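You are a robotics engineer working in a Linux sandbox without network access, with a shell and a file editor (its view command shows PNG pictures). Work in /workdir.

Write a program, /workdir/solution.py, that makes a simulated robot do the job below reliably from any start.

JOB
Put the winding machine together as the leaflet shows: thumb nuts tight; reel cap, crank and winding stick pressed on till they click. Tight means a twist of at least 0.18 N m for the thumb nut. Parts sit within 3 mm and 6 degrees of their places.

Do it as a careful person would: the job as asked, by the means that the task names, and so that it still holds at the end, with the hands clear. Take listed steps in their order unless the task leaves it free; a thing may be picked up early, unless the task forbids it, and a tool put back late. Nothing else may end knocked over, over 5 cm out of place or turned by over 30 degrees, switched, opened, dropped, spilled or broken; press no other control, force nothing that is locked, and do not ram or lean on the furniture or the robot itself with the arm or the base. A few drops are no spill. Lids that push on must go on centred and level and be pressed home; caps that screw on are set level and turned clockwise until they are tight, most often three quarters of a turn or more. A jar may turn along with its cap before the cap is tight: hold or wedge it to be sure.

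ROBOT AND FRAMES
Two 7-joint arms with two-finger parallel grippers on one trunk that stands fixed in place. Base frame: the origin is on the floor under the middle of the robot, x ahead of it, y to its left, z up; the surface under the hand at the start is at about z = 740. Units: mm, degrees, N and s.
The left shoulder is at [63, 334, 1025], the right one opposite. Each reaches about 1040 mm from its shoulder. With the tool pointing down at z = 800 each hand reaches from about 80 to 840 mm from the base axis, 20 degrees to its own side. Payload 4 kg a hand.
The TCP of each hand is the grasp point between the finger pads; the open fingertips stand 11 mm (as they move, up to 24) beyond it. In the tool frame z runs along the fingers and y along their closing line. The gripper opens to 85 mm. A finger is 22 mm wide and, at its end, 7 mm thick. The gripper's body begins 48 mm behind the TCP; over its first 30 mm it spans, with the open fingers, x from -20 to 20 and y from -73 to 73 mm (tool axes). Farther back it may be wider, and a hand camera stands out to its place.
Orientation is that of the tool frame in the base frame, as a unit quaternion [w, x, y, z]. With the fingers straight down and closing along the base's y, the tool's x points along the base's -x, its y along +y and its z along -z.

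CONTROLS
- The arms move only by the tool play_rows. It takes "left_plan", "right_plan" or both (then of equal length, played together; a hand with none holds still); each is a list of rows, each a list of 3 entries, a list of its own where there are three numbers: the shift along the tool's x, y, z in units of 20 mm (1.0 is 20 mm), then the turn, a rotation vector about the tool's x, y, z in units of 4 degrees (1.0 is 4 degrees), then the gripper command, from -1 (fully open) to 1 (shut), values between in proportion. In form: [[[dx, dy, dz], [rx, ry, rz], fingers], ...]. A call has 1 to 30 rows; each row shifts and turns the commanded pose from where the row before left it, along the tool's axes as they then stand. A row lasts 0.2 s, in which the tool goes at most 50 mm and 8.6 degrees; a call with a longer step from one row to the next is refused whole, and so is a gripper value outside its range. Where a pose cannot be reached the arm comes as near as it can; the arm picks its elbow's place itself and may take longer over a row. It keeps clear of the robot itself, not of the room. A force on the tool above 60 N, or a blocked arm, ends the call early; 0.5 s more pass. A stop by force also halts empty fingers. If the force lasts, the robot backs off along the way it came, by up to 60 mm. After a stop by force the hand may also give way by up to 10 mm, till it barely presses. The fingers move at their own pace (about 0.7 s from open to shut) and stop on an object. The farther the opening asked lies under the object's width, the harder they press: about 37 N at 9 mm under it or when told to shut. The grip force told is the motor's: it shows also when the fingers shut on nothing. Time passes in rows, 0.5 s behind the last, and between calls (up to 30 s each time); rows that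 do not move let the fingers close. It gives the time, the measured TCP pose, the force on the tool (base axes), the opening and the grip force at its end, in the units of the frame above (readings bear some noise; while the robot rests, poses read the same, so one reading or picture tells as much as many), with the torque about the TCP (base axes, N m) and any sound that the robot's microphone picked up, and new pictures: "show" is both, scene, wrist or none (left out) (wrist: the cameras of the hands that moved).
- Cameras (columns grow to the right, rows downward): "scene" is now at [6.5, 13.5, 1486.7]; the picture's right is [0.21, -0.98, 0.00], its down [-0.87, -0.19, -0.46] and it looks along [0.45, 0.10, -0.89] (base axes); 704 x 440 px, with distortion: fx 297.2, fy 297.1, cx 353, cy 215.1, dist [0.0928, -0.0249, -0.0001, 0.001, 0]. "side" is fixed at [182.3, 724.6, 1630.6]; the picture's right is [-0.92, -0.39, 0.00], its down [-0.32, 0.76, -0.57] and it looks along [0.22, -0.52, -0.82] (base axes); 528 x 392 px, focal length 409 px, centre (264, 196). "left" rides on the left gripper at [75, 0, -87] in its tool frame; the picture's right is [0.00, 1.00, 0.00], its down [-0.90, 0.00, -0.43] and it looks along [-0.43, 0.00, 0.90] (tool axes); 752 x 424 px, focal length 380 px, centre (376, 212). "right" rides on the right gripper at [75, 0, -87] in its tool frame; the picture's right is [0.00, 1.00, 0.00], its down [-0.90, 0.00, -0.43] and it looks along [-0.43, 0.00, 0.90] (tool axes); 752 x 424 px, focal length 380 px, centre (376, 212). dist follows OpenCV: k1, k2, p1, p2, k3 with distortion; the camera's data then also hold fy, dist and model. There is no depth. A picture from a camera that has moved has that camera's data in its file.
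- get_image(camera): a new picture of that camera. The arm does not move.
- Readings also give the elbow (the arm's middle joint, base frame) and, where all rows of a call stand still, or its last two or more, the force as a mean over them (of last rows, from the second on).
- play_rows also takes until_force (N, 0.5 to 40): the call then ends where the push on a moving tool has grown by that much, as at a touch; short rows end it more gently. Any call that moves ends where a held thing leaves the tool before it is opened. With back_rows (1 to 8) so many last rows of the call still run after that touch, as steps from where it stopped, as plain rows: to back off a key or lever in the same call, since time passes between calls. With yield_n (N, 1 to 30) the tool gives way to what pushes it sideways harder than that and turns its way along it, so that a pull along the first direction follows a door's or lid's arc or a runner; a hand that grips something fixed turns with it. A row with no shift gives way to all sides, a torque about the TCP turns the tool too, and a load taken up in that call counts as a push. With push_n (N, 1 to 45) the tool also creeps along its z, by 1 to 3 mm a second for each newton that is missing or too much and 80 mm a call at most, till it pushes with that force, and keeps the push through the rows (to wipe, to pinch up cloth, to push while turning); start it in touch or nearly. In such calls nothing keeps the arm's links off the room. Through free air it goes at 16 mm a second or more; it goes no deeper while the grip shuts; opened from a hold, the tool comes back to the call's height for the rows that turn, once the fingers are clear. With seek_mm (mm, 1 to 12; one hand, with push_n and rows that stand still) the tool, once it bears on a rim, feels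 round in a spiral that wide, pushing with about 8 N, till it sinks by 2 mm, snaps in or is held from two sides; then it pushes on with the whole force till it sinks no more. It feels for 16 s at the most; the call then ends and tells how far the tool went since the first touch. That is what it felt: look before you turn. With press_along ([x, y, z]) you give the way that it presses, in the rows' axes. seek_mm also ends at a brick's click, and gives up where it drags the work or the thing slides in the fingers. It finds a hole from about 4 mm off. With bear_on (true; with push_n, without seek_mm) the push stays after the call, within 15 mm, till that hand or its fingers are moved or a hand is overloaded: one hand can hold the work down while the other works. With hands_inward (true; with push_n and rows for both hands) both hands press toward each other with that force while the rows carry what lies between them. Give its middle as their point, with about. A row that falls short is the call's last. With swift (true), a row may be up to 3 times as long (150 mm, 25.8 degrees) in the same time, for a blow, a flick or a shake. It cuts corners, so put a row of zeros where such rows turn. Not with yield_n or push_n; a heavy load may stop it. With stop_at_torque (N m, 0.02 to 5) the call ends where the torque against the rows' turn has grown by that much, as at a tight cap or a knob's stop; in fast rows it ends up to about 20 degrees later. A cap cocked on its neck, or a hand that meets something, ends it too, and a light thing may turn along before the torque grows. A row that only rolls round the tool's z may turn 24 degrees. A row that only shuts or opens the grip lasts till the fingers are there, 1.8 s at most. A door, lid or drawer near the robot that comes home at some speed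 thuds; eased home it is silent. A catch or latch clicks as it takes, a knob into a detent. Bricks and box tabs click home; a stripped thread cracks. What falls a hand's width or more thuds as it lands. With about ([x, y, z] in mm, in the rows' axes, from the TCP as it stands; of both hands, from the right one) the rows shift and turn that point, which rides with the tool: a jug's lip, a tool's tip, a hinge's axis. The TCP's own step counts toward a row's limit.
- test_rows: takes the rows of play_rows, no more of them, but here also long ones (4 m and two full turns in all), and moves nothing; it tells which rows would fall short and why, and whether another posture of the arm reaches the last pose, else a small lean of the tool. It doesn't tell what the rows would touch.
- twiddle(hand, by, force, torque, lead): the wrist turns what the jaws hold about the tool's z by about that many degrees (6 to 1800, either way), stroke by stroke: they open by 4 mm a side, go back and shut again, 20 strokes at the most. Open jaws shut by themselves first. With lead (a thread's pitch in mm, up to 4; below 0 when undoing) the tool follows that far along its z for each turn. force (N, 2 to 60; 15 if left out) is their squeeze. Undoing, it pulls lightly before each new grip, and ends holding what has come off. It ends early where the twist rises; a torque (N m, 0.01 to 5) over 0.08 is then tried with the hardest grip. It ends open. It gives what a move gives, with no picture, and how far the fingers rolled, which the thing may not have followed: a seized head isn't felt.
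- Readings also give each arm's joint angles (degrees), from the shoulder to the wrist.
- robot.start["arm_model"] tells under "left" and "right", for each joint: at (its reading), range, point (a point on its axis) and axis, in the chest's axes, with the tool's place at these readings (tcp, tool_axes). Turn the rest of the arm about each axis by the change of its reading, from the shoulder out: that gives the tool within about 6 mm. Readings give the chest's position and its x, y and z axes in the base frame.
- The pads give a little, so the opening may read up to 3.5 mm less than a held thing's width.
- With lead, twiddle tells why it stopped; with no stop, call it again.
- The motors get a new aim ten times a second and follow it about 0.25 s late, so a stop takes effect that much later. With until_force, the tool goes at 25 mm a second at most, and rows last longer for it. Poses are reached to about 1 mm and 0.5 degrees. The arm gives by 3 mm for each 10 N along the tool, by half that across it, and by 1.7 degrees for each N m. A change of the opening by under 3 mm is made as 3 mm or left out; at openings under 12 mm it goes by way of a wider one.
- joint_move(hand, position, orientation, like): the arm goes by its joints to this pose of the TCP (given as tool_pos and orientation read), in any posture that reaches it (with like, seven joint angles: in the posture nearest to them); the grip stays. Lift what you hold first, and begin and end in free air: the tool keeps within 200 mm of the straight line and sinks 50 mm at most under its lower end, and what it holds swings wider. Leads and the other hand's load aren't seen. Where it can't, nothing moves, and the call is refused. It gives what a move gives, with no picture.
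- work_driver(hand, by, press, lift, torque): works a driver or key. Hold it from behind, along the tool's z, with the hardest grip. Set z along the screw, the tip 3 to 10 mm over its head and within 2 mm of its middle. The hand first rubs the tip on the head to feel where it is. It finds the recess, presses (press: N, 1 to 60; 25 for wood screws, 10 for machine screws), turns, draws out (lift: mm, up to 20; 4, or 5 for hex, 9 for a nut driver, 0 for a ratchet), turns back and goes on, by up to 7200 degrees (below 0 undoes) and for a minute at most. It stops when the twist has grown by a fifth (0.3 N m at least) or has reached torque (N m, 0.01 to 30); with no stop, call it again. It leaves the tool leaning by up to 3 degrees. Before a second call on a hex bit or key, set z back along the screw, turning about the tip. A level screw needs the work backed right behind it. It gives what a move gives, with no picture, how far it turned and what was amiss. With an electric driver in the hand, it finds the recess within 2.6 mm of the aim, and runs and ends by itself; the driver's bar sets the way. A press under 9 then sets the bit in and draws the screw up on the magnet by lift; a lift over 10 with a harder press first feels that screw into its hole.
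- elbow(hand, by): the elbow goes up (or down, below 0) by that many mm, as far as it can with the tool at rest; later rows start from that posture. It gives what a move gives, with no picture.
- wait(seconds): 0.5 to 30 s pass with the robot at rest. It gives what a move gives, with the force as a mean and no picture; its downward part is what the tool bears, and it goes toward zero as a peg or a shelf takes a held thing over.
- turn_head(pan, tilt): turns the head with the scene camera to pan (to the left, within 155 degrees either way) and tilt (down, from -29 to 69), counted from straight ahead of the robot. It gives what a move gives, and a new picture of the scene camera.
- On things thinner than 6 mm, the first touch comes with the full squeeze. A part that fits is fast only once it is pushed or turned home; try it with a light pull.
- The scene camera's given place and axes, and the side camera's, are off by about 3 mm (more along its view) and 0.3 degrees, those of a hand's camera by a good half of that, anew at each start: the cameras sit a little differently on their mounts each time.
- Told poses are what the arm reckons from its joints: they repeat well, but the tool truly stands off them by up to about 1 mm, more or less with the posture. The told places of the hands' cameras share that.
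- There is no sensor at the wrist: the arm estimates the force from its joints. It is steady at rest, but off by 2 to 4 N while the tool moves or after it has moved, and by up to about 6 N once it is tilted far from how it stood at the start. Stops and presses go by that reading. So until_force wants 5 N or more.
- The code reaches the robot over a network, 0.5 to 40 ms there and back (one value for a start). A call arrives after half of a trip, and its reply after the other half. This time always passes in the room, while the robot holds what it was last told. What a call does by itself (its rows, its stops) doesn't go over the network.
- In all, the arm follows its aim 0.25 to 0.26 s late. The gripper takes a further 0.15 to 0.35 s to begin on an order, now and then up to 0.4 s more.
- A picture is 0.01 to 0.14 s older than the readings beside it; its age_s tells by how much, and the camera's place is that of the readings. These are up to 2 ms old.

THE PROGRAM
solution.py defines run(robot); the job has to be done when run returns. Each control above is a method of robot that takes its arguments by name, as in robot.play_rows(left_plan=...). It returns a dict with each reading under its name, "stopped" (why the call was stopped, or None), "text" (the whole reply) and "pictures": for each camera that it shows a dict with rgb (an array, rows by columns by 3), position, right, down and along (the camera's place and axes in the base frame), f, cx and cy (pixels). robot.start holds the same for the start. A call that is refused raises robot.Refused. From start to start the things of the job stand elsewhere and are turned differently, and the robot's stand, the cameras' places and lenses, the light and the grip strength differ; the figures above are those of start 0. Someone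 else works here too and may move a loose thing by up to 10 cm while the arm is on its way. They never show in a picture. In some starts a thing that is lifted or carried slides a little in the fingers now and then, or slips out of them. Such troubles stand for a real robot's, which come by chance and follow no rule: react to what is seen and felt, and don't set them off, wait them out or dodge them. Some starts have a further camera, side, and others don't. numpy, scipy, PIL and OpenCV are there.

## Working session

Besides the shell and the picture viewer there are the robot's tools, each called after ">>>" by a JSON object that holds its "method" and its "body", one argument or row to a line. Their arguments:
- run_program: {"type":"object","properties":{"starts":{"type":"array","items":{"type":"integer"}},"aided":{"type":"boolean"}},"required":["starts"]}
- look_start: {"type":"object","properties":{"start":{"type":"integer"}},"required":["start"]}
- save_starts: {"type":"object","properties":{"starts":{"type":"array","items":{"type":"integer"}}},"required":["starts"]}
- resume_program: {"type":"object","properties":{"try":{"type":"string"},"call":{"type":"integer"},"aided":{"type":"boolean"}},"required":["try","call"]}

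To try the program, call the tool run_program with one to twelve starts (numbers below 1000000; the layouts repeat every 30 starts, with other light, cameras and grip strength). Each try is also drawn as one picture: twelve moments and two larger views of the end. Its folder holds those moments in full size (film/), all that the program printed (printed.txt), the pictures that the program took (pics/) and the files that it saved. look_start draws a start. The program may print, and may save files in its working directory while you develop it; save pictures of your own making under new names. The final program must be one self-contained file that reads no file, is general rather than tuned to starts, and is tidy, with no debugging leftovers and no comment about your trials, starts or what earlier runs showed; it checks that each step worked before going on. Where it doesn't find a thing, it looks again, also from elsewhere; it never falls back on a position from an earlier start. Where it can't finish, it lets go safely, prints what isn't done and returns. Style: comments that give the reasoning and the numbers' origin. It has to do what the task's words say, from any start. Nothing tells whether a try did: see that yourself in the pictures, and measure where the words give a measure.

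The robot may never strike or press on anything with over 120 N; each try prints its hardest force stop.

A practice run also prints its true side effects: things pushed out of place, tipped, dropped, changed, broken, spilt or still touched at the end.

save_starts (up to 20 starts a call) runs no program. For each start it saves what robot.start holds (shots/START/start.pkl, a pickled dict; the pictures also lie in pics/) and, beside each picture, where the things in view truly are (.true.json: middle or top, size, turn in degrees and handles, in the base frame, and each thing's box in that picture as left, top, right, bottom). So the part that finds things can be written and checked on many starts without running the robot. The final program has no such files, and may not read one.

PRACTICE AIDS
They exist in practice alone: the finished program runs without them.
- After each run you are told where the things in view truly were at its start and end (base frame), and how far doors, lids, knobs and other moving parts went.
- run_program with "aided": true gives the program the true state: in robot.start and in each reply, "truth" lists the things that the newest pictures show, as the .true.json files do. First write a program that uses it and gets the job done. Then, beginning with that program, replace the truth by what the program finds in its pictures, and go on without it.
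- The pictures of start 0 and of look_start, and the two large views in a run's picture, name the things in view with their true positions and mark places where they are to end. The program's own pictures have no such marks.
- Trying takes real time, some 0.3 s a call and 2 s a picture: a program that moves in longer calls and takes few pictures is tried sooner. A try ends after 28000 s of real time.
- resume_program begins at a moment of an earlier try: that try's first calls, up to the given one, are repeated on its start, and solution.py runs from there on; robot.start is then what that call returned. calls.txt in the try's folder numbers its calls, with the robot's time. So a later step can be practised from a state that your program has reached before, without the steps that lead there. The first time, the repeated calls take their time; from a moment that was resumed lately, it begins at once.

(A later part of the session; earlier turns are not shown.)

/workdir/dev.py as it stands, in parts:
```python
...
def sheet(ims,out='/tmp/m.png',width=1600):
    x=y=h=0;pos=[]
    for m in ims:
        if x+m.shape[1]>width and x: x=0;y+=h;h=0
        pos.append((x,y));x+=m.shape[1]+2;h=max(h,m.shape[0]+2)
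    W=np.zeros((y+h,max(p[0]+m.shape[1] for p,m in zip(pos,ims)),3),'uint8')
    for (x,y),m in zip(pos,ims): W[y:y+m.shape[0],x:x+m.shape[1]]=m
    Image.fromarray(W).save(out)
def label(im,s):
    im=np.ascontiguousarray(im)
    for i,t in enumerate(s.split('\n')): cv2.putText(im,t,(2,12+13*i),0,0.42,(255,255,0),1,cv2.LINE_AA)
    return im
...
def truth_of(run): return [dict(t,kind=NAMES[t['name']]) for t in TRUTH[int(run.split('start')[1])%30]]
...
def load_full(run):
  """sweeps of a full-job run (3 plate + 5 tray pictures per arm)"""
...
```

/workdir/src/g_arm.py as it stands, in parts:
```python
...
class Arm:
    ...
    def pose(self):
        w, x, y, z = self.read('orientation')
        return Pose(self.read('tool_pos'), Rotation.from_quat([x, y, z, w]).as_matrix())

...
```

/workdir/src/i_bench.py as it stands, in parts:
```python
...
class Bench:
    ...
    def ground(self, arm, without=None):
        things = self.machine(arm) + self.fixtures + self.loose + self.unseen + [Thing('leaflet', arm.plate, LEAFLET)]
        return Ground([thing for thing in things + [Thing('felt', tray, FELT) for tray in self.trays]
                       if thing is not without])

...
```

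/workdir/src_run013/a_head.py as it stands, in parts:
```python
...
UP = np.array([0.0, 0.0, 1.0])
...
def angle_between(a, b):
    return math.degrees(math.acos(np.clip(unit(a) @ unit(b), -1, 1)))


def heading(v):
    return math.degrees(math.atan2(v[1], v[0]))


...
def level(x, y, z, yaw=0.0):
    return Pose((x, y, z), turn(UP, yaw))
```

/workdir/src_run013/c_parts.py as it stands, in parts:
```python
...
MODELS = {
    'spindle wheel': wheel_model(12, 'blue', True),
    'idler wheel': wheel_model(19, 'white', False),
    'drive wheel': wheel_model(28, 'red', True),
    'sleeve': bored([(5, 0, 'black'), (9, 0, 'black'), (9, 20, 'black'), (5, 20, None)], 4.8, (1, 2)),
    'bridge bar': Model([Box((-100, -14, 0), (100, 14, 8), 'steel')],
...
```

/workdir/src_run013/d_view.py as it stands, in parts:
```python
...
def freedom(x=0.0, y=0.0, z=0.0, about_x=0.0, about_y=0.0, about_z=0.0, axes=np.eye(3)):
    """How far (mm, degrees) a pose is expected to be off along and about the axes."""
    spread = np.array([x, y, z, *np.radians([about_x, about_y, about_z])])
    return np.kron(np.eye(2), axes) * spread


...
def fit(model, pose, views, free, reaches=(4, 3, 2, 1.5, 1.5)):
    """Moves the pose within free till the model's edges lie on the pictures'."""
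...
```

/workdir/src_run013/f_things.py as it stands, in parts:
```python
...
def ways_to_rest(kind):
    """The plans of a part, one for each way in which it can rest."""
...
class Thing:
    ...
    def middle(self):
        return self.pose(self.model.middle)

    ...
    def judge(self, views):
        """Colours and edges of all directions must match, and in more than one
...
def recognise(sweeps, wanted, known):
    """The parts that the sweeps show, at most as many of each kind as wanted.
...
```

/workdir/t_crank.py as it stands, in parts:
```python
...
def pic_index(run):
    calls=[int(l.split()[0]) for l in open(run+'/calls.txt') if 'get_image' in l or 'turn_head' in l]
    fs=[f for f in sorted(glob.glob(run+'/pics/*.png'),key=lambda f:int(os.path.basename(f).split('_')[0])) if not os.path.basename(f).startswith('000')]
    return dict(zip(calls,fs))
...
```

```bash
cd /workdir && echo 145; sed -n '/> stick/,$p' runs/016_start145/log.txt | grep -v FINAL | cut -c1-230; echo 167; sed -n '/> crank/,$p' runs/016_start167/log.txt | grep -v 'FINAL\|astray' | cut -c1-170; grep ' crank [lr][a-z]* \[' runs/016_*/log.txt | cut -c15-150
```

```text
145
 464 > stick right direct worth 13.7 tilt 0 hand [ 0.   0.  26.2] 0 t 1400.0
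 469  see 0.76 [0.93, 0.87] [ 0.5 -0.   2.1] [0. 0. 0.] TRUE mb nut [139.5 138.4   5.5] 
 474  grip 27.6 [0.5 2.3 2.1] [ 0.4  0.  -0.2]
 478    slides [0.94 0.73 0.71 0.51] [-1.6  0.2  0.3]
 478    hover 27.6 TRUE  wheel [ -0.4  -1.1 -61.5] 
 478  plate [-0.2  0.4  0.3] 0.86
 482  down [-0.8  0.3  4.7] [ 1.1 -0.2  1.4] stopped in row 8 (right hand): the force on the tool changed by as much as was asked; the commanded pose now l
 483   press 16 [ 1.2  1.2 -0.7] [-1.5 -2.1 15.2] 27.6 
 484   press 25 [ -0.5   1.3 -11.7] [-2.2 -0.5 21.6] 27.6 
 485   press 35 [ 0.2  1.6 -9.4] [-2.8 -2.  34.3] 27.2 
 486   press 45 [ 0.1  0.  -0.4] [-2.1 -1.7 45.2] 27.2 
 487   press 45 [-0.1  0.   0. ] [-0.7 -1.  44.9] 27.2 
 488   ease [6.  6.9 4.5] 27.2 
 490     astray [-3.8 -2.9  6.5] [ 0.6 -0.9  0.2]
 496   top [ 0.2  0.2 -1.7] [-0.5  1.1  0.9]
 497   press 25 [  2.6   0.7 -30.5] [-3.6  0.2 16.8] 0.0 
 498   press 35 [  1.7  -1.7 -14.9] [-0.7 -3.3 33.3] 0.0 
 499   press 45 [ 0.1 -0.7 -0.5] [-0.9 -3.  44.4] 0.0 
 500   press 45 [-0.4 -0.8 -0.5] [ 0.5 -2.7 44. ] 0.0 
 501   ease [0.5 4.1 5.8] 0.0 
 502     astray [-2.4 -0.6  5.2] [ 0.4 -0.6 -0.2]
 504 TROUBLE the stick is not home
 504 > stick left direct worth 14.8 tilt 0 hand [ 0.   0.  26.2] 0 t 1470.8
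 509  see 0.1 [0.18, 0.39] [0.8 3.6 0.5] [0. 0. 0.] TRUE  wheel [ -1.   -6.1 -48.1] tilt=5
 509 TROUBLE the stick is not where it was seen
 550 found block [ 395. -259.  748.] 0 0.57
 598     astray [-2.7 -0.6  1.9] [ 0.   0.  -0.2]
 630 END 16 1708.0
167
 508 > crank right prepare worth 10.9 tilt 101 hand [36.  20.9 36.5] 55 t 1450.0
 515  see 0.62 [0.66, 0.71] [ 0.1 -0.4 -2.6] [ 3.3 -2.7 -0.7] TRUE  crank [-1.3  0.6  0.3] tilt=102 yaw=62.0
 525  grip 0.0 [ 5.6 -2.6 18.9] [-1.2  0.   0.9]
 528 TROUBLE the fingers did not close properly on the crank
 538 found crank [ 359. -238.  759.] 91 0.6
 538 found block [ 396. -216.  748.] 0 0.51
 538 > crank right prepare worth 15.2 tilt 91 hand [ 0.5 23.4  6.8] 90 t 1492.0
 543  see 0.51 [0.68, 0.63] [-0.9 -0.6 -9.5] [  7.1 -12.2  -0.4] TRUE  crank [-1.5  0.9  5.3] tilt=91 yaw=34.0
 543 TROUBLE the crank lies a little otherwise than it was seen
 543 > crank right prepare worth 10.8 tilt 90 hand [36.  18.2 46.2] 35 t 1515.2
 548  see 0.57 [0.65, 0.51] [0.8 0.1 8.6] [-5.7 11.2 -0. ] TRUE  crank [-1.6  1.   0.8] tilt=91 yaw=34.0
 548 TROUBLE the crank lies a little otherwise than it was seen
 548 > crank right prepare worth 15.2 tilt 91 hand [ 0.5 23.4  6.8] 90 t 1525.8
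 553  see 0.5 [0.69, 0.6] [-1.  -0.  -8.6] [  5.7 -11.3  -0.5] TRUE  crank [-1.2  1.   5.3] tilt=91 yaw=34.0
 553 TROUBLE the crank lies a little otherwise than it was seen
 553 > crank right prepare worth 11.5 tilt 90 hand [36.  21.6 40.6] 55 t 1537.0
 558  see 0.55 [0.69, 0.7] [0.5 0.3 6.9] [-1.2  8.5 -0.2] TRUE  crank [-1.2  0.8  1.7] tilt=91 yaw=34.0
 558 TROUBLE the crank lies a little otherwise than it was seen
 558 > crank right prepare worth 15.2 tilt 94 hand [ 0.5 23.4  6.8] 90 t 1547.5
 563  see 0.61 [0.7, 0.58] [0.7 0.6 4.3] [-0.2  5.3 -0.6] TRUE  crank [-1.4  0.5 -0.4] tilt=91 yaw=34.0
 563 TROUBLE the crank lies a little otherwise than it was seen
 563 > crank right prepare worth 15.2 tilt 96 hand [ 0.5 23.4  6.8] 90 t 1558.2
 568  see 0.53 [0.71, 0.64] [ -1.3  -0.7 -11.2] [  1.4 -13.8   1. ] TRUE  crank [-1.1  0.7  5.3] tilt=91 yaw=34.0
 568 TROUBLE the crank lies a little otherwise than it was seen
 568 > crank right prepare worth 10.8 tilt 90 hand [36.  18.2 46.2] 35 t 1566.2
 573  see 0.56 [0.67, 0.51] [1.  0.  7.9] [-4.6 10.3 -0.3] TRUE  crank [-1.6  1.   1.1] tilt=91 yaw=34.0
 573 TROUBLE the crank lies a little otherwise than it was seen
 573 > crank right prepare worth 15.2 tilt 92 hand [ 0.5 23.4  6.8] 90 t 1577.1
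 578  see 0.54 [0.7, 0.6] [-0.8 -0.1 -7.9] [  4.6 -10.3   0.1] TRUE  crank [-1.4  0.8  5.3] tilt=91 yaw=34.0
 578 TROUBLE the crank lies a little otherwise than it was seen
 578 > crank right prepare worth 10.8 tilt 90 hand [36.  18.2 46.2] 35 t 1588.3
 583  see 0.54 [0.69, 0.5] [ 0.9 -0.4  9.2] [-7.5 11.6  1.3] TRUE  crank [-1.8  1.1  0.1] tilt=91 yaw=34.0
 583 TROUBLE the crank lies a little otherwise than it was seen
 586 END 15 1605.2
143/log.txt: 591  crank right [ 2.1 -0.2  0.1] 0.4 0.65 TRUE  crank [-0.  -2.6  0.4] tilt=3 yaw=-90.0
143/log.txt: 602  crank right [-0.7  0.2  0.9] -0.5 0.77 TRUE  crank [-0.1 -0.4  0.5] yaw=-90.0
144/log.txt: 506  crank right [3.  0.8 0.2] 1.5 0.66 TRUE  crank [ 0.8 -4.5  0.1] tilt=3 yaw=-90.0
144/log.txt: 517  crank right [-0.4  0.6  0.9] 0.2 0.78 TRUE  crank [ 0.9 -1.3  0.3] yaw=-90.0
146/log.txt: 610  crank right [1.9 1.3 0.9] 1.9 0.59 TRUE  crank [ 0.6 -1.8  0.3] tilt=2 yaw=-89.0
146/log.txt: 621  crank right [2.  1.3 0.8] 2.1 0.57 TRUE  crank [ 0.4 -1.6  0.3] tilt=3 yaw=-89.0
146/log.txt: 632  crank right [-0.2  1.1  0.7] 1.4 0.73 TRUE  crank [0.4 0.4 0.2] yaw=-89.0
147/log.txt: 502  crank right [2.5 0.5 0.1] 1.2 0.72 TRUE  crank [-0.9 -1.5  0.4] tilt=2 yaw=-90.0
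147/log.txt: 513  crank right [2.1 0.4 0. ] 0.8 0.73 TRUE  crank [-0.9 -1.5  0.4] tilt=2 yaw=-90.0
147/log.txt: 524  crank right [2.  0.2 0. ] 0.8 0.75 TRUE  crank [-1.2 -1.5  0.4] tilt=2 yaw=-90.0
147/log.txt: 535  crank right [1.6 0.9 1.2] 0.7 0.74 TRUE  crank [-0.8 -1.3  0.4] tilt=2 yaw=-90.0
147/log.txt: 546  crank right [2.4 0.4 0.3] 1.1 0.72 TRUE  crank [-0.9 -1.4  0.4] tilt=2 yaw=-90.0
147/log.txt: 557  crank right [2.3 0.3 0. ] 1.1 0.72 TRUE  crank [-0.7 -1.4  0.5] tilt=2 yaw=-90.0
148/log.txt: 574  crank right [1.7 0.4 1.3] 1.0 0.67 TRUE  crank [-0.7 -1.   0.6] tilt=2 yaw=-90.0
148/log.txt: 585  crank right [ 1.9 -0.3 -0. ] 1.2 0.69 TRUE  crank [-0.5 -1.1  0.7] tilt=2 yaw=-90.0
148/log.txt: 596  crank right [0.1 0.2 0.8] 0.4 0.78 TRUE  crank [-0.9  0.7  0.6] yaw=-90.0
149/log.txt: 561  crank right [2.7 1.1 0.8] 3.3 0.53 TRUE  crank [ 2.2 -3.8 -0.5] tilt=4 yaw=-89.0
149/log.txt: 574  crank right [ 2.7 -0.2  0.3] -0.1 0.53 TRUE  crank [ 0.3 -4.  -0.5] tilt=4 yaw=-92.0
149/log.txt: 585  crank right [-0.2 -0.2  0.8] -2.0 0.74 TRUE  crank [0.2 0.2 0.4] yaw=-92.0
150/log.txt: 573  crank right [-0.3  0.6  0.9] 0.6 0.8 TRUE  crank [1.1 0.1 0.5] yaw=-89.0
153/log.txt: 654  crank right [ 4.2  0.1 -0.1] 1.9 0.6 TRUE  crank [ 0.3 -6.7 -1. ] tilt=4 yaw=-90.0
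153/log.txt: 663  crank right [0.5 0.8 0.8] 0.7 0.79 TRUE  crank [ 1.3 -2.5  0.1] yaw=-89.0
169/log.txt: 567  crank right [0.8 1.  0.8] 2.2 0.67 TRUE  crank [0.5 0.  0.3] tilt=1 yaw=-88.0
192/log.txt: 614  crank right [-0.4 -0.8  0.9] -3.9 0.79 TRUE  crank [-3.8  0.5  0.6] yaw=-94.0
192/log.txt: 628  crank right [ 0.8 -0.2  1.1] -0.3 0.76 TRUE  crank [-3.4 -0.6  0.4] tilt=1 yaw=-91.0
```

```bash
cd /workdir && cat mont.py; python3 - <<'E'
from t_crank import *
ix=pic_index('runs/016_start145'); fs=[(c,f) for c,f in ix.items() if 470<c<520]; print(fs)
ims=[label(np.array(Image.open(f).convert('RGB'))[::-1,::-1],str(c)) for c,f in fs[:4]]
sheet(ims)
E
ls runs/016_start145/film; for d in runs/01[236]_*; do echo "$(basename $d | cut -c10-) $(sed -n '/> stick/,$p' $d/log.txt | grep -E ' (down|seek|press|top) ' | sed -E 's/^ *[0-9]+ +//; s/\] \[[^]]*\].*(snap)? *$/]/; s/ +/ /g' | tr '\n' ' ' | cut -c1-220)"; done
```

```text
import sys,pickle
from PIL import Image
def load(f):
    if f.endswith('.pkl'): return Image.fromarray(pickle.load(open(f,'rb'))['pic']['rgb'])
    return Image.open(f).convert('RGB')
cols=int(sys.argv[1]); sc=float(sys.argv[2]); fs=sys.argv[3:]
ims=[load(f) for f in fs]
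ims=[m.rotate(180) if m.size==(752,424) else m for m in ims]
ims=[m.resize((int(m.width*sc),int(m.height*sc)),Image.LANCZOS) for m in ims]
w=max(m.width for m in ims);h=max(m.height for m in ims)
W=Image.new('RGB',(w*cols,h*((len(ims)+cols-1)//cols)))
for i,m in enumerate(ims): W.paste(m,((i%cols)*w,(i//cols)*h))
W.save('/tmp/m.png')
[(478, 'runs/016_start145/pics/526_right.png'), (507, 'runs/016_start145/pics/556_left.png'), (509, 'runs/016_start145/pics/558_left.png'), (511, 'runs/016_start145/pics/560_left.png'), (513, 'runs/016_start145/pics/562_left.png'), (515, 'runs/016_start145/pics/564_left.png'), (517, 'runs/016_start145/pics/566_left.png'), (519, 'runs/016_start145/pics/568_left.png')]
00_0s.png
01_52s.png
02_103s.png
03_148s.png
04_210s.png
05_262s.png
06_428s.png
07_619s.png
08_978s.png
09_1389s.png
10_1542s.png
11_1708s.png
120 down [-0.9 0.8 5.7] press 16 [ 0. 0.2 -1.7] press 25 [ -0.1 0.8 -11.6] 
121 down [-0.3 -0.3 6.5] press 16 [ 0. 0.2 -2.6] press 25 [ -0.2 0.7 -12.7] 
124 down [-0.6 0.8 5.8] press 16 [ 0.5 0.5 -1.5] press 25 [ 0.3 0.9 -14.7] 
125 down [-0.4 0.6 6.6] seek [ 1.4 -0.3 3.1] press 16 [ 0.2 0.5 -0.3] press 25 [ 0.6 0. -14.7] 
126 down [0.5 0.4 3.5] press 16 [ 0.6 0.8 -3.9] 
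128 down [-0.1 0.2 3.9] press 16 [ 0.8 0. -4.1] 
131 down [0.7 0.8 5.2] press 16 [ 0.7 0.3 -1. ] press 25 [ 0.2 0.8 -13.7] 
132 
133 
129 down [-0.4 0.9 4.7] press 16 [ 1.7 0.9 -5.3] 
130 down [-0.8 0.1 4.4] press 16 [ 1.5 0.4 -5.4] 
134 down [-0.6 0.5 4.5] press 16 [ 0. 0.1 -5.3] 
135 down [0.3 1.2 3.2] press 16 [ 0.1 0. -4.3] 
137 down [-0.2 0.4 5.5] press 16 [ 0.8 0.9 -1.4] press 25 [ 0. 1.2 -12.2] 
138 down [-0.2 0. 4.9] press 16 [ 0.5 1.1 -1.8] press 25 [ -0.1 1.1 -14.4] 
139 down [-0.3 0.9 5.8] press 16 [ 0.3 0.5 -1.7] press 25 [-0.8 -0.1 -4.3] 
140 down [-0.4 -0.4 4. ] press 16 [ 0.6 -0.3 -4.3] 
141 down [0.3 0.7 3.8] press 16 [ 1.4 1.6 -4.4] 
142 down [-0.6 0.9 5.4] press 16 [ 0.7 0.1 -1.9] press 25 [ -0.2 0.5 -12.1] 
162 down [-1.1 -0.1 4.4] press 16 [ 0.5 -0.5 -4.2] 
163 down [-0.3 0.2 5.2] press 16 [ 0. 0.2 -5.4] 
143 down [0.4 0.2 4.8] press 16 [ 0.9 -0.2 -1.4] press 25 [ -0.4 1.7 -12.7] 
144 down [-0.2 0.6 4.5] press 16 [ 0.5 -0.1 -5. ] 
145 down [-0.8 0.3 4.7] press 16 [ 1.2 1.2 -0.7] press 25 [ -0.5 1.3 -11.7] press 35 [ 0.2 1.6 -9.4] press 45 [ 0.1 0. -0.4] press 45 [-0.1 0. 0. ] top [ 0.2 0.2 -1.7] press 25 [ 2.6 0.7 -30.5] press 35 [ 1.7 -1.7 -14.9] pre
146 down [ 0.2 -0.2 5.9] press 16 [ 0.6 1.2 -4.6] press 25 [ 0.2 0.6 -9.5] 
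147 down [-0.5 -0. 4.5] press 16 [ 0.3 0.2 -4.9] 
148 down [-0.7 -0.4 3.3] press 16 [ 0.5 1.3 -4.3] 
149 down [0.3 0.6 4.8] press 16 [ 1. 0.4 -5.4] 
150 down [0.2 0.6 4.7] press 16 [ 0.4 0.8 -2.1] press 25 [ -0.2 0.8 -11.9] 
153 down [-0.6 0.4 4.6] press 16 [ 0.4 0.9 -1.9] press 25 [ 0.2 0.7 -12.5] 
167 
169 down [-0.5 0.5 5.6] press 16 [ 0.2 0.9 -2. ] press 25 [-0.5 0. -4.8] 
192 down [-0.7 -0.3 8.8] seek [ 0.4 -0.9 2.4] press 16 [ 0.4 1.3 -3.1] 
```

View /tmp/m.png

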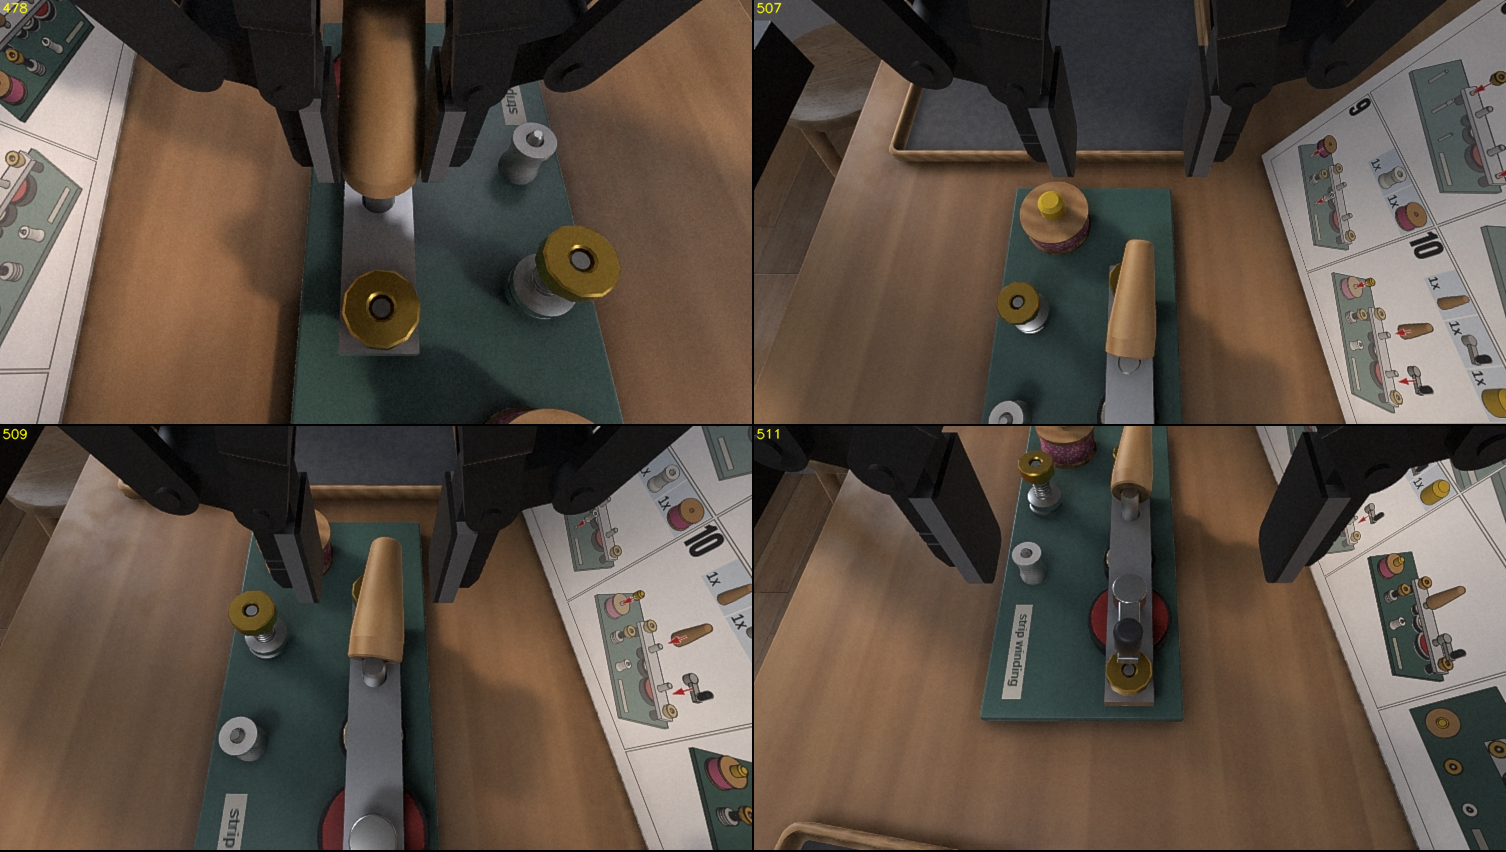

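```bash
cd /workdir && python3 - <<'E'
from t_crank import *
ix=pic_index('runs/016_start167'); fs=[(c,f) for c,f in ix.items() if c in range(508,516) or c in range(539,549)]
ims=[label(np.array(Image.open(f).convert('RGB'))[::-1,::-1][30:330,190:570].repeat(1,0),str(c)) for c,f in fs[:6]]
sheet(ims,width=1160)
E
sed -n '514,529p' runs/016_start167/calls.txt | tr '\n' ';'; sed -n '/> crank/,$p' runs/016_start167/log.txt | head -7 | cut -c1-150
for d in runs/01[236]_*; do echo "$(basename $d | cut -c10-) $(awk '/ > /{n=($3=="thumb")&&/direct/} n&&/ (down|seek) /' $d/log.txt | sed -E 's/^ *[0-9]+ +//; s/\] \[[^]]*\].*$/]/; s/ +/ /g' | tr '\n' ' ' | cut -c1-200)"; done
```

```text
514 1464.1 s play_rows;515 1464.1 s get_image;516 1465.5 s play_rows;517 1466.6 s play_rows;518 1467.8 s play_rows;519 1470.5 s play_rows;520 1471.6 s play_rows;521 1472.7 s play_rows;522 1473.6 s play_rows;523 1474.8 s play_rows;524 1475.7 s play_rows;525 1477.0 s play_rows;526 1478.7 s play_rows;527 1480.2 s play_rows;528 1481.3 s play_rows;529 1485.8 s play_rows; 508 > crank right prepare worth 10.9 tilt 101 hand [36.  20.9 36.5] 55 t 1450.0
 509     astray [-3.1 -2.1  1.3] [-0.1  0.4  0.2]
 515  see 0.62 [0.66, 0.71] [ 0.1 -0.4 -2.6] [ 3.3 -2.7 -0.7] TRUE  crank [-1.3  0.6  0.3] tilt=102 yaw=62.0
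 521     astray [ 2.2  0.3 -2.3] [-0.3 -0.2 -0.4]
 523     astray [ 2.6  0.5 -3.3] [-0.1  0.4 -0.4]
 525     astray [-6.1  0.1  0.6] [ 0.5 -0.6  0.6]
 525  grip 0.0 [ 5.6 -2.6 18.9] [-1.2  0.   0.9]
120 down [-0.1 0.2 6.7] down [ 0.2 -0.4 6.9] down [0.6 0.6 7.5] 
121 down [0.6 0.4 7.2] down [ 0.1 0.3 11.7] seek [ 1.1 -1.8 5.5] down [0.4 0.4 7.2] 
124 down [ 0.4 -0.3 6.7] down [-0. -0.2 6.8] down [ 0.2 -0.3 7.7] 
125 down [ 1. -0.3 6.2] down [-0.5 0.2 7.4] down [0.4 0. 8.1] 
126 down [ 0.4 -0.3 7.2] down [-0.3 -0.4 7.1] down [0. 0.1 7.9] 
128 down [ 0.2 -0.1 7.4] down [-0.3 0.1 7.1] down [0.2 0.1 7.8] 
131 down [ 1.2 0.4 10.4] seek [1.5 0.2 5.5] down [1.5 0. 7.5] down [ 0. -0.4 7.9] 
132 down [0.6 0.4 7.2] 
133 down [ 0.5 -0.1 7.7] 
129 down [ 0.8 -0.1 7.3] down [-0.2 -0.1 7.1] down [0.2 0.1 7.9] 
130 down [0.2 0.4 7.4] down [0.1 0.1 6.5] down [0.2 0.4 7.7] 
134 down [ 0.2 -0.5 7.4] down [ 1. -0.5 6.8] down [ 0.4 -0.3 8.1] 
135 down [ 0.6 -0.4 7. ] down [1.7 0.7 6.4] down [ 1. -0.7 7.1] 
137 down [ 0.3 -0.4 7.1] down [-0.3 -0.1 6.8] down [ 0.2 -0.1 7.5] 
138 down [0.3 0.7 7.2] down [0.2 0.1 9. ] down [0.5 0.1 8.4] 
139 down [ 0.4 -0.1 6.8] down [ 0.9 -0.4 10.5] seek [ 1.3 -0.4 6.9] down [0.7 0.9 2. ] 
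140 down [ 0.1 -0.3 7.2] down [-0.2 -0.3 6.8] down [ 0. -0.1 7.5] 
141 down [ 0.4 -0. 7.3] down [0.1 0.2 7.1] down [-0.1 0. 8.8] 
142 down [ 0.7 -0.1 7.1] down [ 0.1 -0.1 7.1] down [ 0.3 -0.1 7.8] 
162 down [ 0.3 -1.1 7.3] down [-0.4 0.2 7. ] down [0.7 0.3 7.7] 
163 down [ 0.3 -0.2 7.2] down [-0.7 -0.2 7.3] down [0.1 0. 7.7] 
143 down [0.5 0.4 7.3] down [ 0.9 -0.1 7.2] down [0.2 0.3 7.5] 
144 down [ 0. -0.5 6.6] down [-0.3 -0.4 6.6] down [-0.3 -0.4 7.2] 
145 down [0.3 0. 6.6] down [-0.3 0. 6.7] down [ 0.4 -0.1 7.8] 
146 down [ 0.8 -0.4 7.3] down [ 0.3 -0.2 7.2] down [0.1 0. 7.6] 
147 down [0.3 0.8 7.2] down [-0.4 0.2 6.8] down [-0.4 0.3 8.6] 
148 down [0.5 0.6 6.7] down [-0.3 0.6 7. ] down [ 0. 0.3 11. ] seek [0.3 0.7 6.3] 
149 down [0.4 0.4 7.7] down [-0.2 0.1 7.3] down [ 0.3 -0. 8. ] 
150 down [-0.2 0.4 11.1] seek [0.1 0.5 4.9] down [1.1 0.5 7. ] down [0.8 0.1 7.7] 
153 down [-0.9 -0.1 12.2] seek [ 1.8 -0.1 6.6] down [1.7 0.3 9.7] down [ 0.1 -0.3 7.9] 
167 down [ 0.6 -0.1 7.3] down [-0.6 -0.1 6.8] down [0.2 0.1 7.9] 
169 down [ 0.4 -0.2 6.2] down [-0.5 0.4 7. ] down [0.3 0.5 7.3] 
192 down [ 0.4 -0.8 10.6] seek [ 0.2 -1. 6.7] down [-1.3 0. 9.4] down [-0.6 -1. 12.1] seek [-0.2 0.6 7.4] 
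```

View /tmp/m.png

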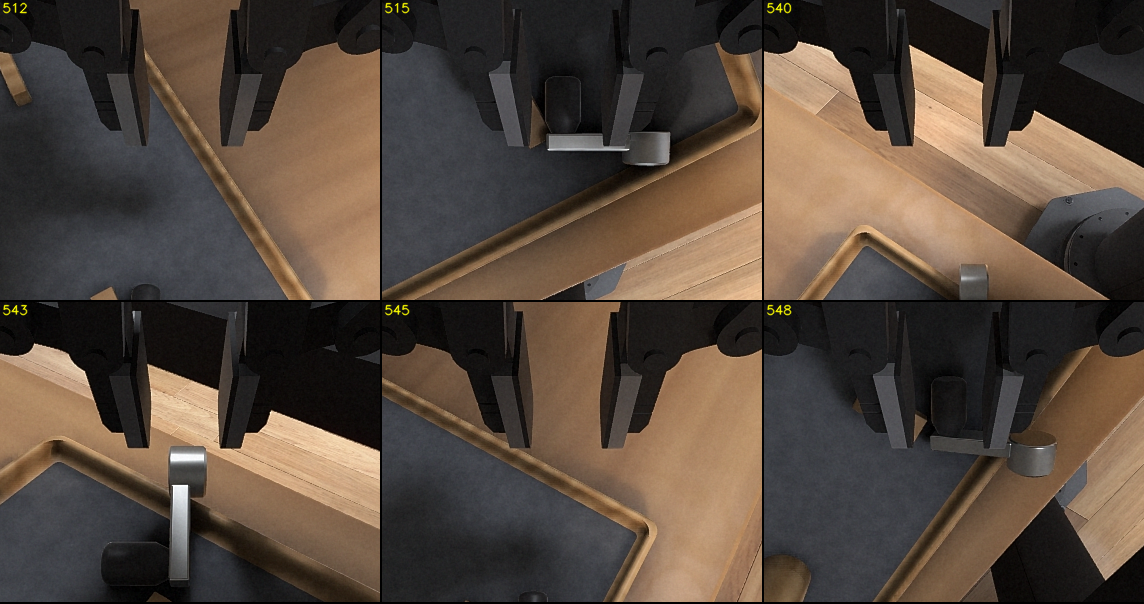

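```bash
cd /workdir && cat > t_crank5.py <<'E'
from dev import *
runs=[r for r in sorted(glob.glob('/workdir/runs/01[236]_*')) if [t for t in truth_of(r) if t['kind']=='crank'][0]['tilt']>20]
for run in runs[int(sys.argv[1])::2]:
    sweeps,known,plate=load_full(run); T=[t for t in truth_of(run) if t['kind']=='crank'][0]
    got=recognise(sweeps[1:],Counter({'crank':1,'block':1,'stick':1,'drive wheel':1,'idler wheel':1,'spindle wheel':1,'bridge bar':1}),known); V=sweeps[1].views; M=MODELS['crank']
    f=lambda t:f'{t.score:.2f} t{t.tilt:.0f} p{90-angle_between(t.pose.R[:,0],UP):.0f} {(t.middle-T["centre"]).round(1)}'
    c=[t for t in got if t.kind=='crank']; b=[t for t in got if t.kind=='block']
    o=f"{run[-3:]} T{T['tilt']} block {b[0].score:.2f}" if b else f"{run[-3:]} T{T['tilt']} NOBLOCK {max([t.score for t in recognise.found if t.kind=='block']+[0]):.2f}"
    if c:
        th=c[0]; st=max((p.stance for p in ways_to_rest('crank')),key=lambda s:s.R[2]@th.pose.R[2])
        r=level(*th.middle[:2],sweeps[1].ground[...,2].max() if T['centre'][2]>751 else 740,heading(th.pose.R[:,0]))@st
        a=Thing('crank',fit(M,r,V,freedom(3,3,.5,0,0,3))).judge(V)
        o+=f' | {f(th)} | flat {f(a)}'
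    print(o,flush=True)
E
(OMP_NUM_THREADS=1 python3 t_crank5.py 0 > /tmp/o0 2>&1 & OMP_NUM_THREADS=1 python3 t_crank5.py 1 >/tmp/o1 2>&1; wait); cat /tmp/o0 /tmp/o1 | sort; grep -h ' grip ' runs/01[236]_*/log.txt | sed -E 's/.*grip [0-9.]+ \[([^]]*)\].*/\1/' | awk '{print $3}' | sort -n | awk '{a[NR]=$1} END{print NR, a[1], a[int(NR*.5)], a[int(NR*.9)], a[int(NR*.97)], a[NR-5],a[NR-4],a[NR-3],a[NR-2],a[NR-1],a[NR]}'
```

```text
120 T90 block 0.58 | 0.54 t89 p-5 [ 0.2 -1.2  0.1] | flat 0.51 t90 p-4 [ 0.1 -1.1 -0.2]
121 T90 block 0.55 | 0.56 t90 p-5 [ 1.5  0.5 -0.4] | flat 0.56 t90 p-4 [ 1.5  0.5 -0.4]
124 T90 block 0.53 | 0.52 t90 p-4 [-0.7  2.   0.7] | flat 0.52 t90 p-4 [-0.8  2.   0.5]
125 T90 block 0.43 | 0.56 t88 p-6 [0.3 0.  1. ] | flat 0.55 t90 p-4 [ 0.5 -0.1  0.4]
126 T90 block 0.47 | 0.50 t90 p-4 [-0.1  1.3  0.3] | flat 0.50 t90 p-4 [-0.   1.3  0.3]
128 T90 block 0.49 | 0.55 t91 p-3 [-0.   1.  -0.3] | flat 0.54 t90 p-4 [-0.   1.1 -0.1]
129 T90 block 0.56 | 0.49 t89 p-4 [-1.5  1.2 -0.2] | flat 0.47 t90 p-4 [-1.5  1.2 -0.4]
130 T90 block 0.52 | 0.61 t89 p-5 [-0.3 -0.5  0.3] | flat 0.60 t90 p-4 [-0.3 -0.6 -0. ]
131 T90 block 0.52 | 0.52 t89 p-5 [ 1.   1.4 -0.5] | flat 0.51 t90 p-4 [ 1.1  1.5 -0.4]
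132 T100 block 0.56 | 0.57 t98 p1 [ 0.1 -1.6  0.1] | flat 0.40 t90 p-4 [ 0.6 -2.2  0.4]
134 T90 block 0.46 | 0.49 t89 p-4 [0.3 0.  0.3] | flat 0.49 t90 p-4 [ 0.4 -0.   0.2]
135 T90 block 0.49 | 0.46 t89 p-5 [-0.5  0.6  0.7] | flat 0.45 t90 p-4 [-0.6  0.6  0.3]
137 T102 NOBLOCK 0.09 | 0.49 t101 p1 [-0.9  0.7 -0.3] | flat 0.42 t90 p-4 [-0.4  0.3 -0.2]
138 T90 block 0.47 | 0.44 t94 p-4 [ 0.6 -0.2 -1.2] | flat 0.41 t90 p-4 [ 0.8  0.2 -0.3]
139 T90 block 0.54 | 0.56 t90 p-4 [0.9 2.2 0.3] | flat 0.56 t90 p-4 [0.8 2.1 0.2]
140 T90 block 0.46 | 0.45 t90 p-5 [-0.1  1.9 -0.7] | flat 0.45 t90 p-4 [ 0.   1.9 -0.7]
141 T90 block 0.52 | 0.60 t89 p-5 [-1.4 -0.3  0.2] | flat 0.59 t90 p-4 [-1.4 -0.3 -0.1]
142 T90 block 0.45 | 0.55 t91 p-5 [-1.4 -0.8 -0.5] | flat 0.55 t90 p-4 [-1.4 -0.9 -0.3]
146 T90 block 0.43 | 0.36 t88 p-4 [-1.3 -0.3 -1.2] | flat 0.36 t90 p-4 [-1.4 -0.1 -1.2]
148 T90 NOBLOCK 0.12 | 0.49 t91 p-4 [ 1.  -0.5  0.1] | flat 0.49 t90 p-4 [ 0.9 -0.5  0.2]
149 T90 block 0.54 | 0.48 t90 p-5 [-0.1 -0.2 -0.1] | flat 0.48 t90 p-4 [-0.  -0.2  0.1]
150 T90 block 0.53 | 0.55 t90 p-6 [-0.7 -0.2  0.5] | flat 0.53 t90 p-4 [-0.7 -0.4  0.3]
153 T90 block 0.48 | 0.56 t85 p-7 [1.6 2.  1.8] | flat 0.54 t90 p-4 [1.1 2.  0.6]
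162 T100 block 0.43 | 0.43 t98 p0 [ 1.4 -0.6 -1.2] | flat 0.30 t90 p-4 [ 2.3 -0.9 -0.3]
167 T102 NOBLOCK 0.13 | 0.52 t101 p-2 [ 1.1 -0.1 -1. ] | flat 0.42 t90 p-4 [ 2.  -0.4 -0.3]
169 T90 block 0.45 | 0.48 t90 p-3 [1.9 0.1 1. ] | flat 0.49 t90 p-4 [1.7 0.  0.6]
192 T100 block 0.55 | 0.53 t99 p-0 [ 2.2 -0.8 -0.2] | flat 0.39 t90 p-4 [ 2.5 -1.3 -0.1]
620 -2.5 0.5 2.1 3. 3.7 4. 4.1 4.3 4.9 18.9
```

```bash
cd /workdir && ls && wc -l src/*.py
```

```text
__pycache__
build.sh
crop.py
dev.py
geo.py
lib0.py
mont.py
par.sh
pics
runs
shots
solution.py
src
src_run010
src_run012
src_run013
start0
stats.py
t_1.py
t_2.py
t_base.py
t_blk.py
t_cache.py
t_cal.py
t_cand.py
t_col.py
t_crank.py
t_crank2.py
t_crank3.py
t_crank4.py
t_crank5.py
t_dbg.py
t_det.py
t_dist.py
t_feat.py
t_feat2.py
t_feat3.py
t_leaf.py
t_mem.py
t_parts.py
t_patch.py
t_plan.py
t_plan2.py
t_sc.py
t_sc2.py
t_tray.py
truth30.pkl
x1.py
x2.py
x3.py
x4.py
x4_head.py
   69 src/a_head.py
  163 src/b_shapes.py
   91 src/c_parts.py
  149 src/d_view.py
  203 src/e_find.py
  126 src/f_things.py
  250 src/g_arm.py
  162 src/h_plan.py
  219 src/i_bench.py
  367 src/j_job.py
   27 src/k_dev.py
 1826 total
```

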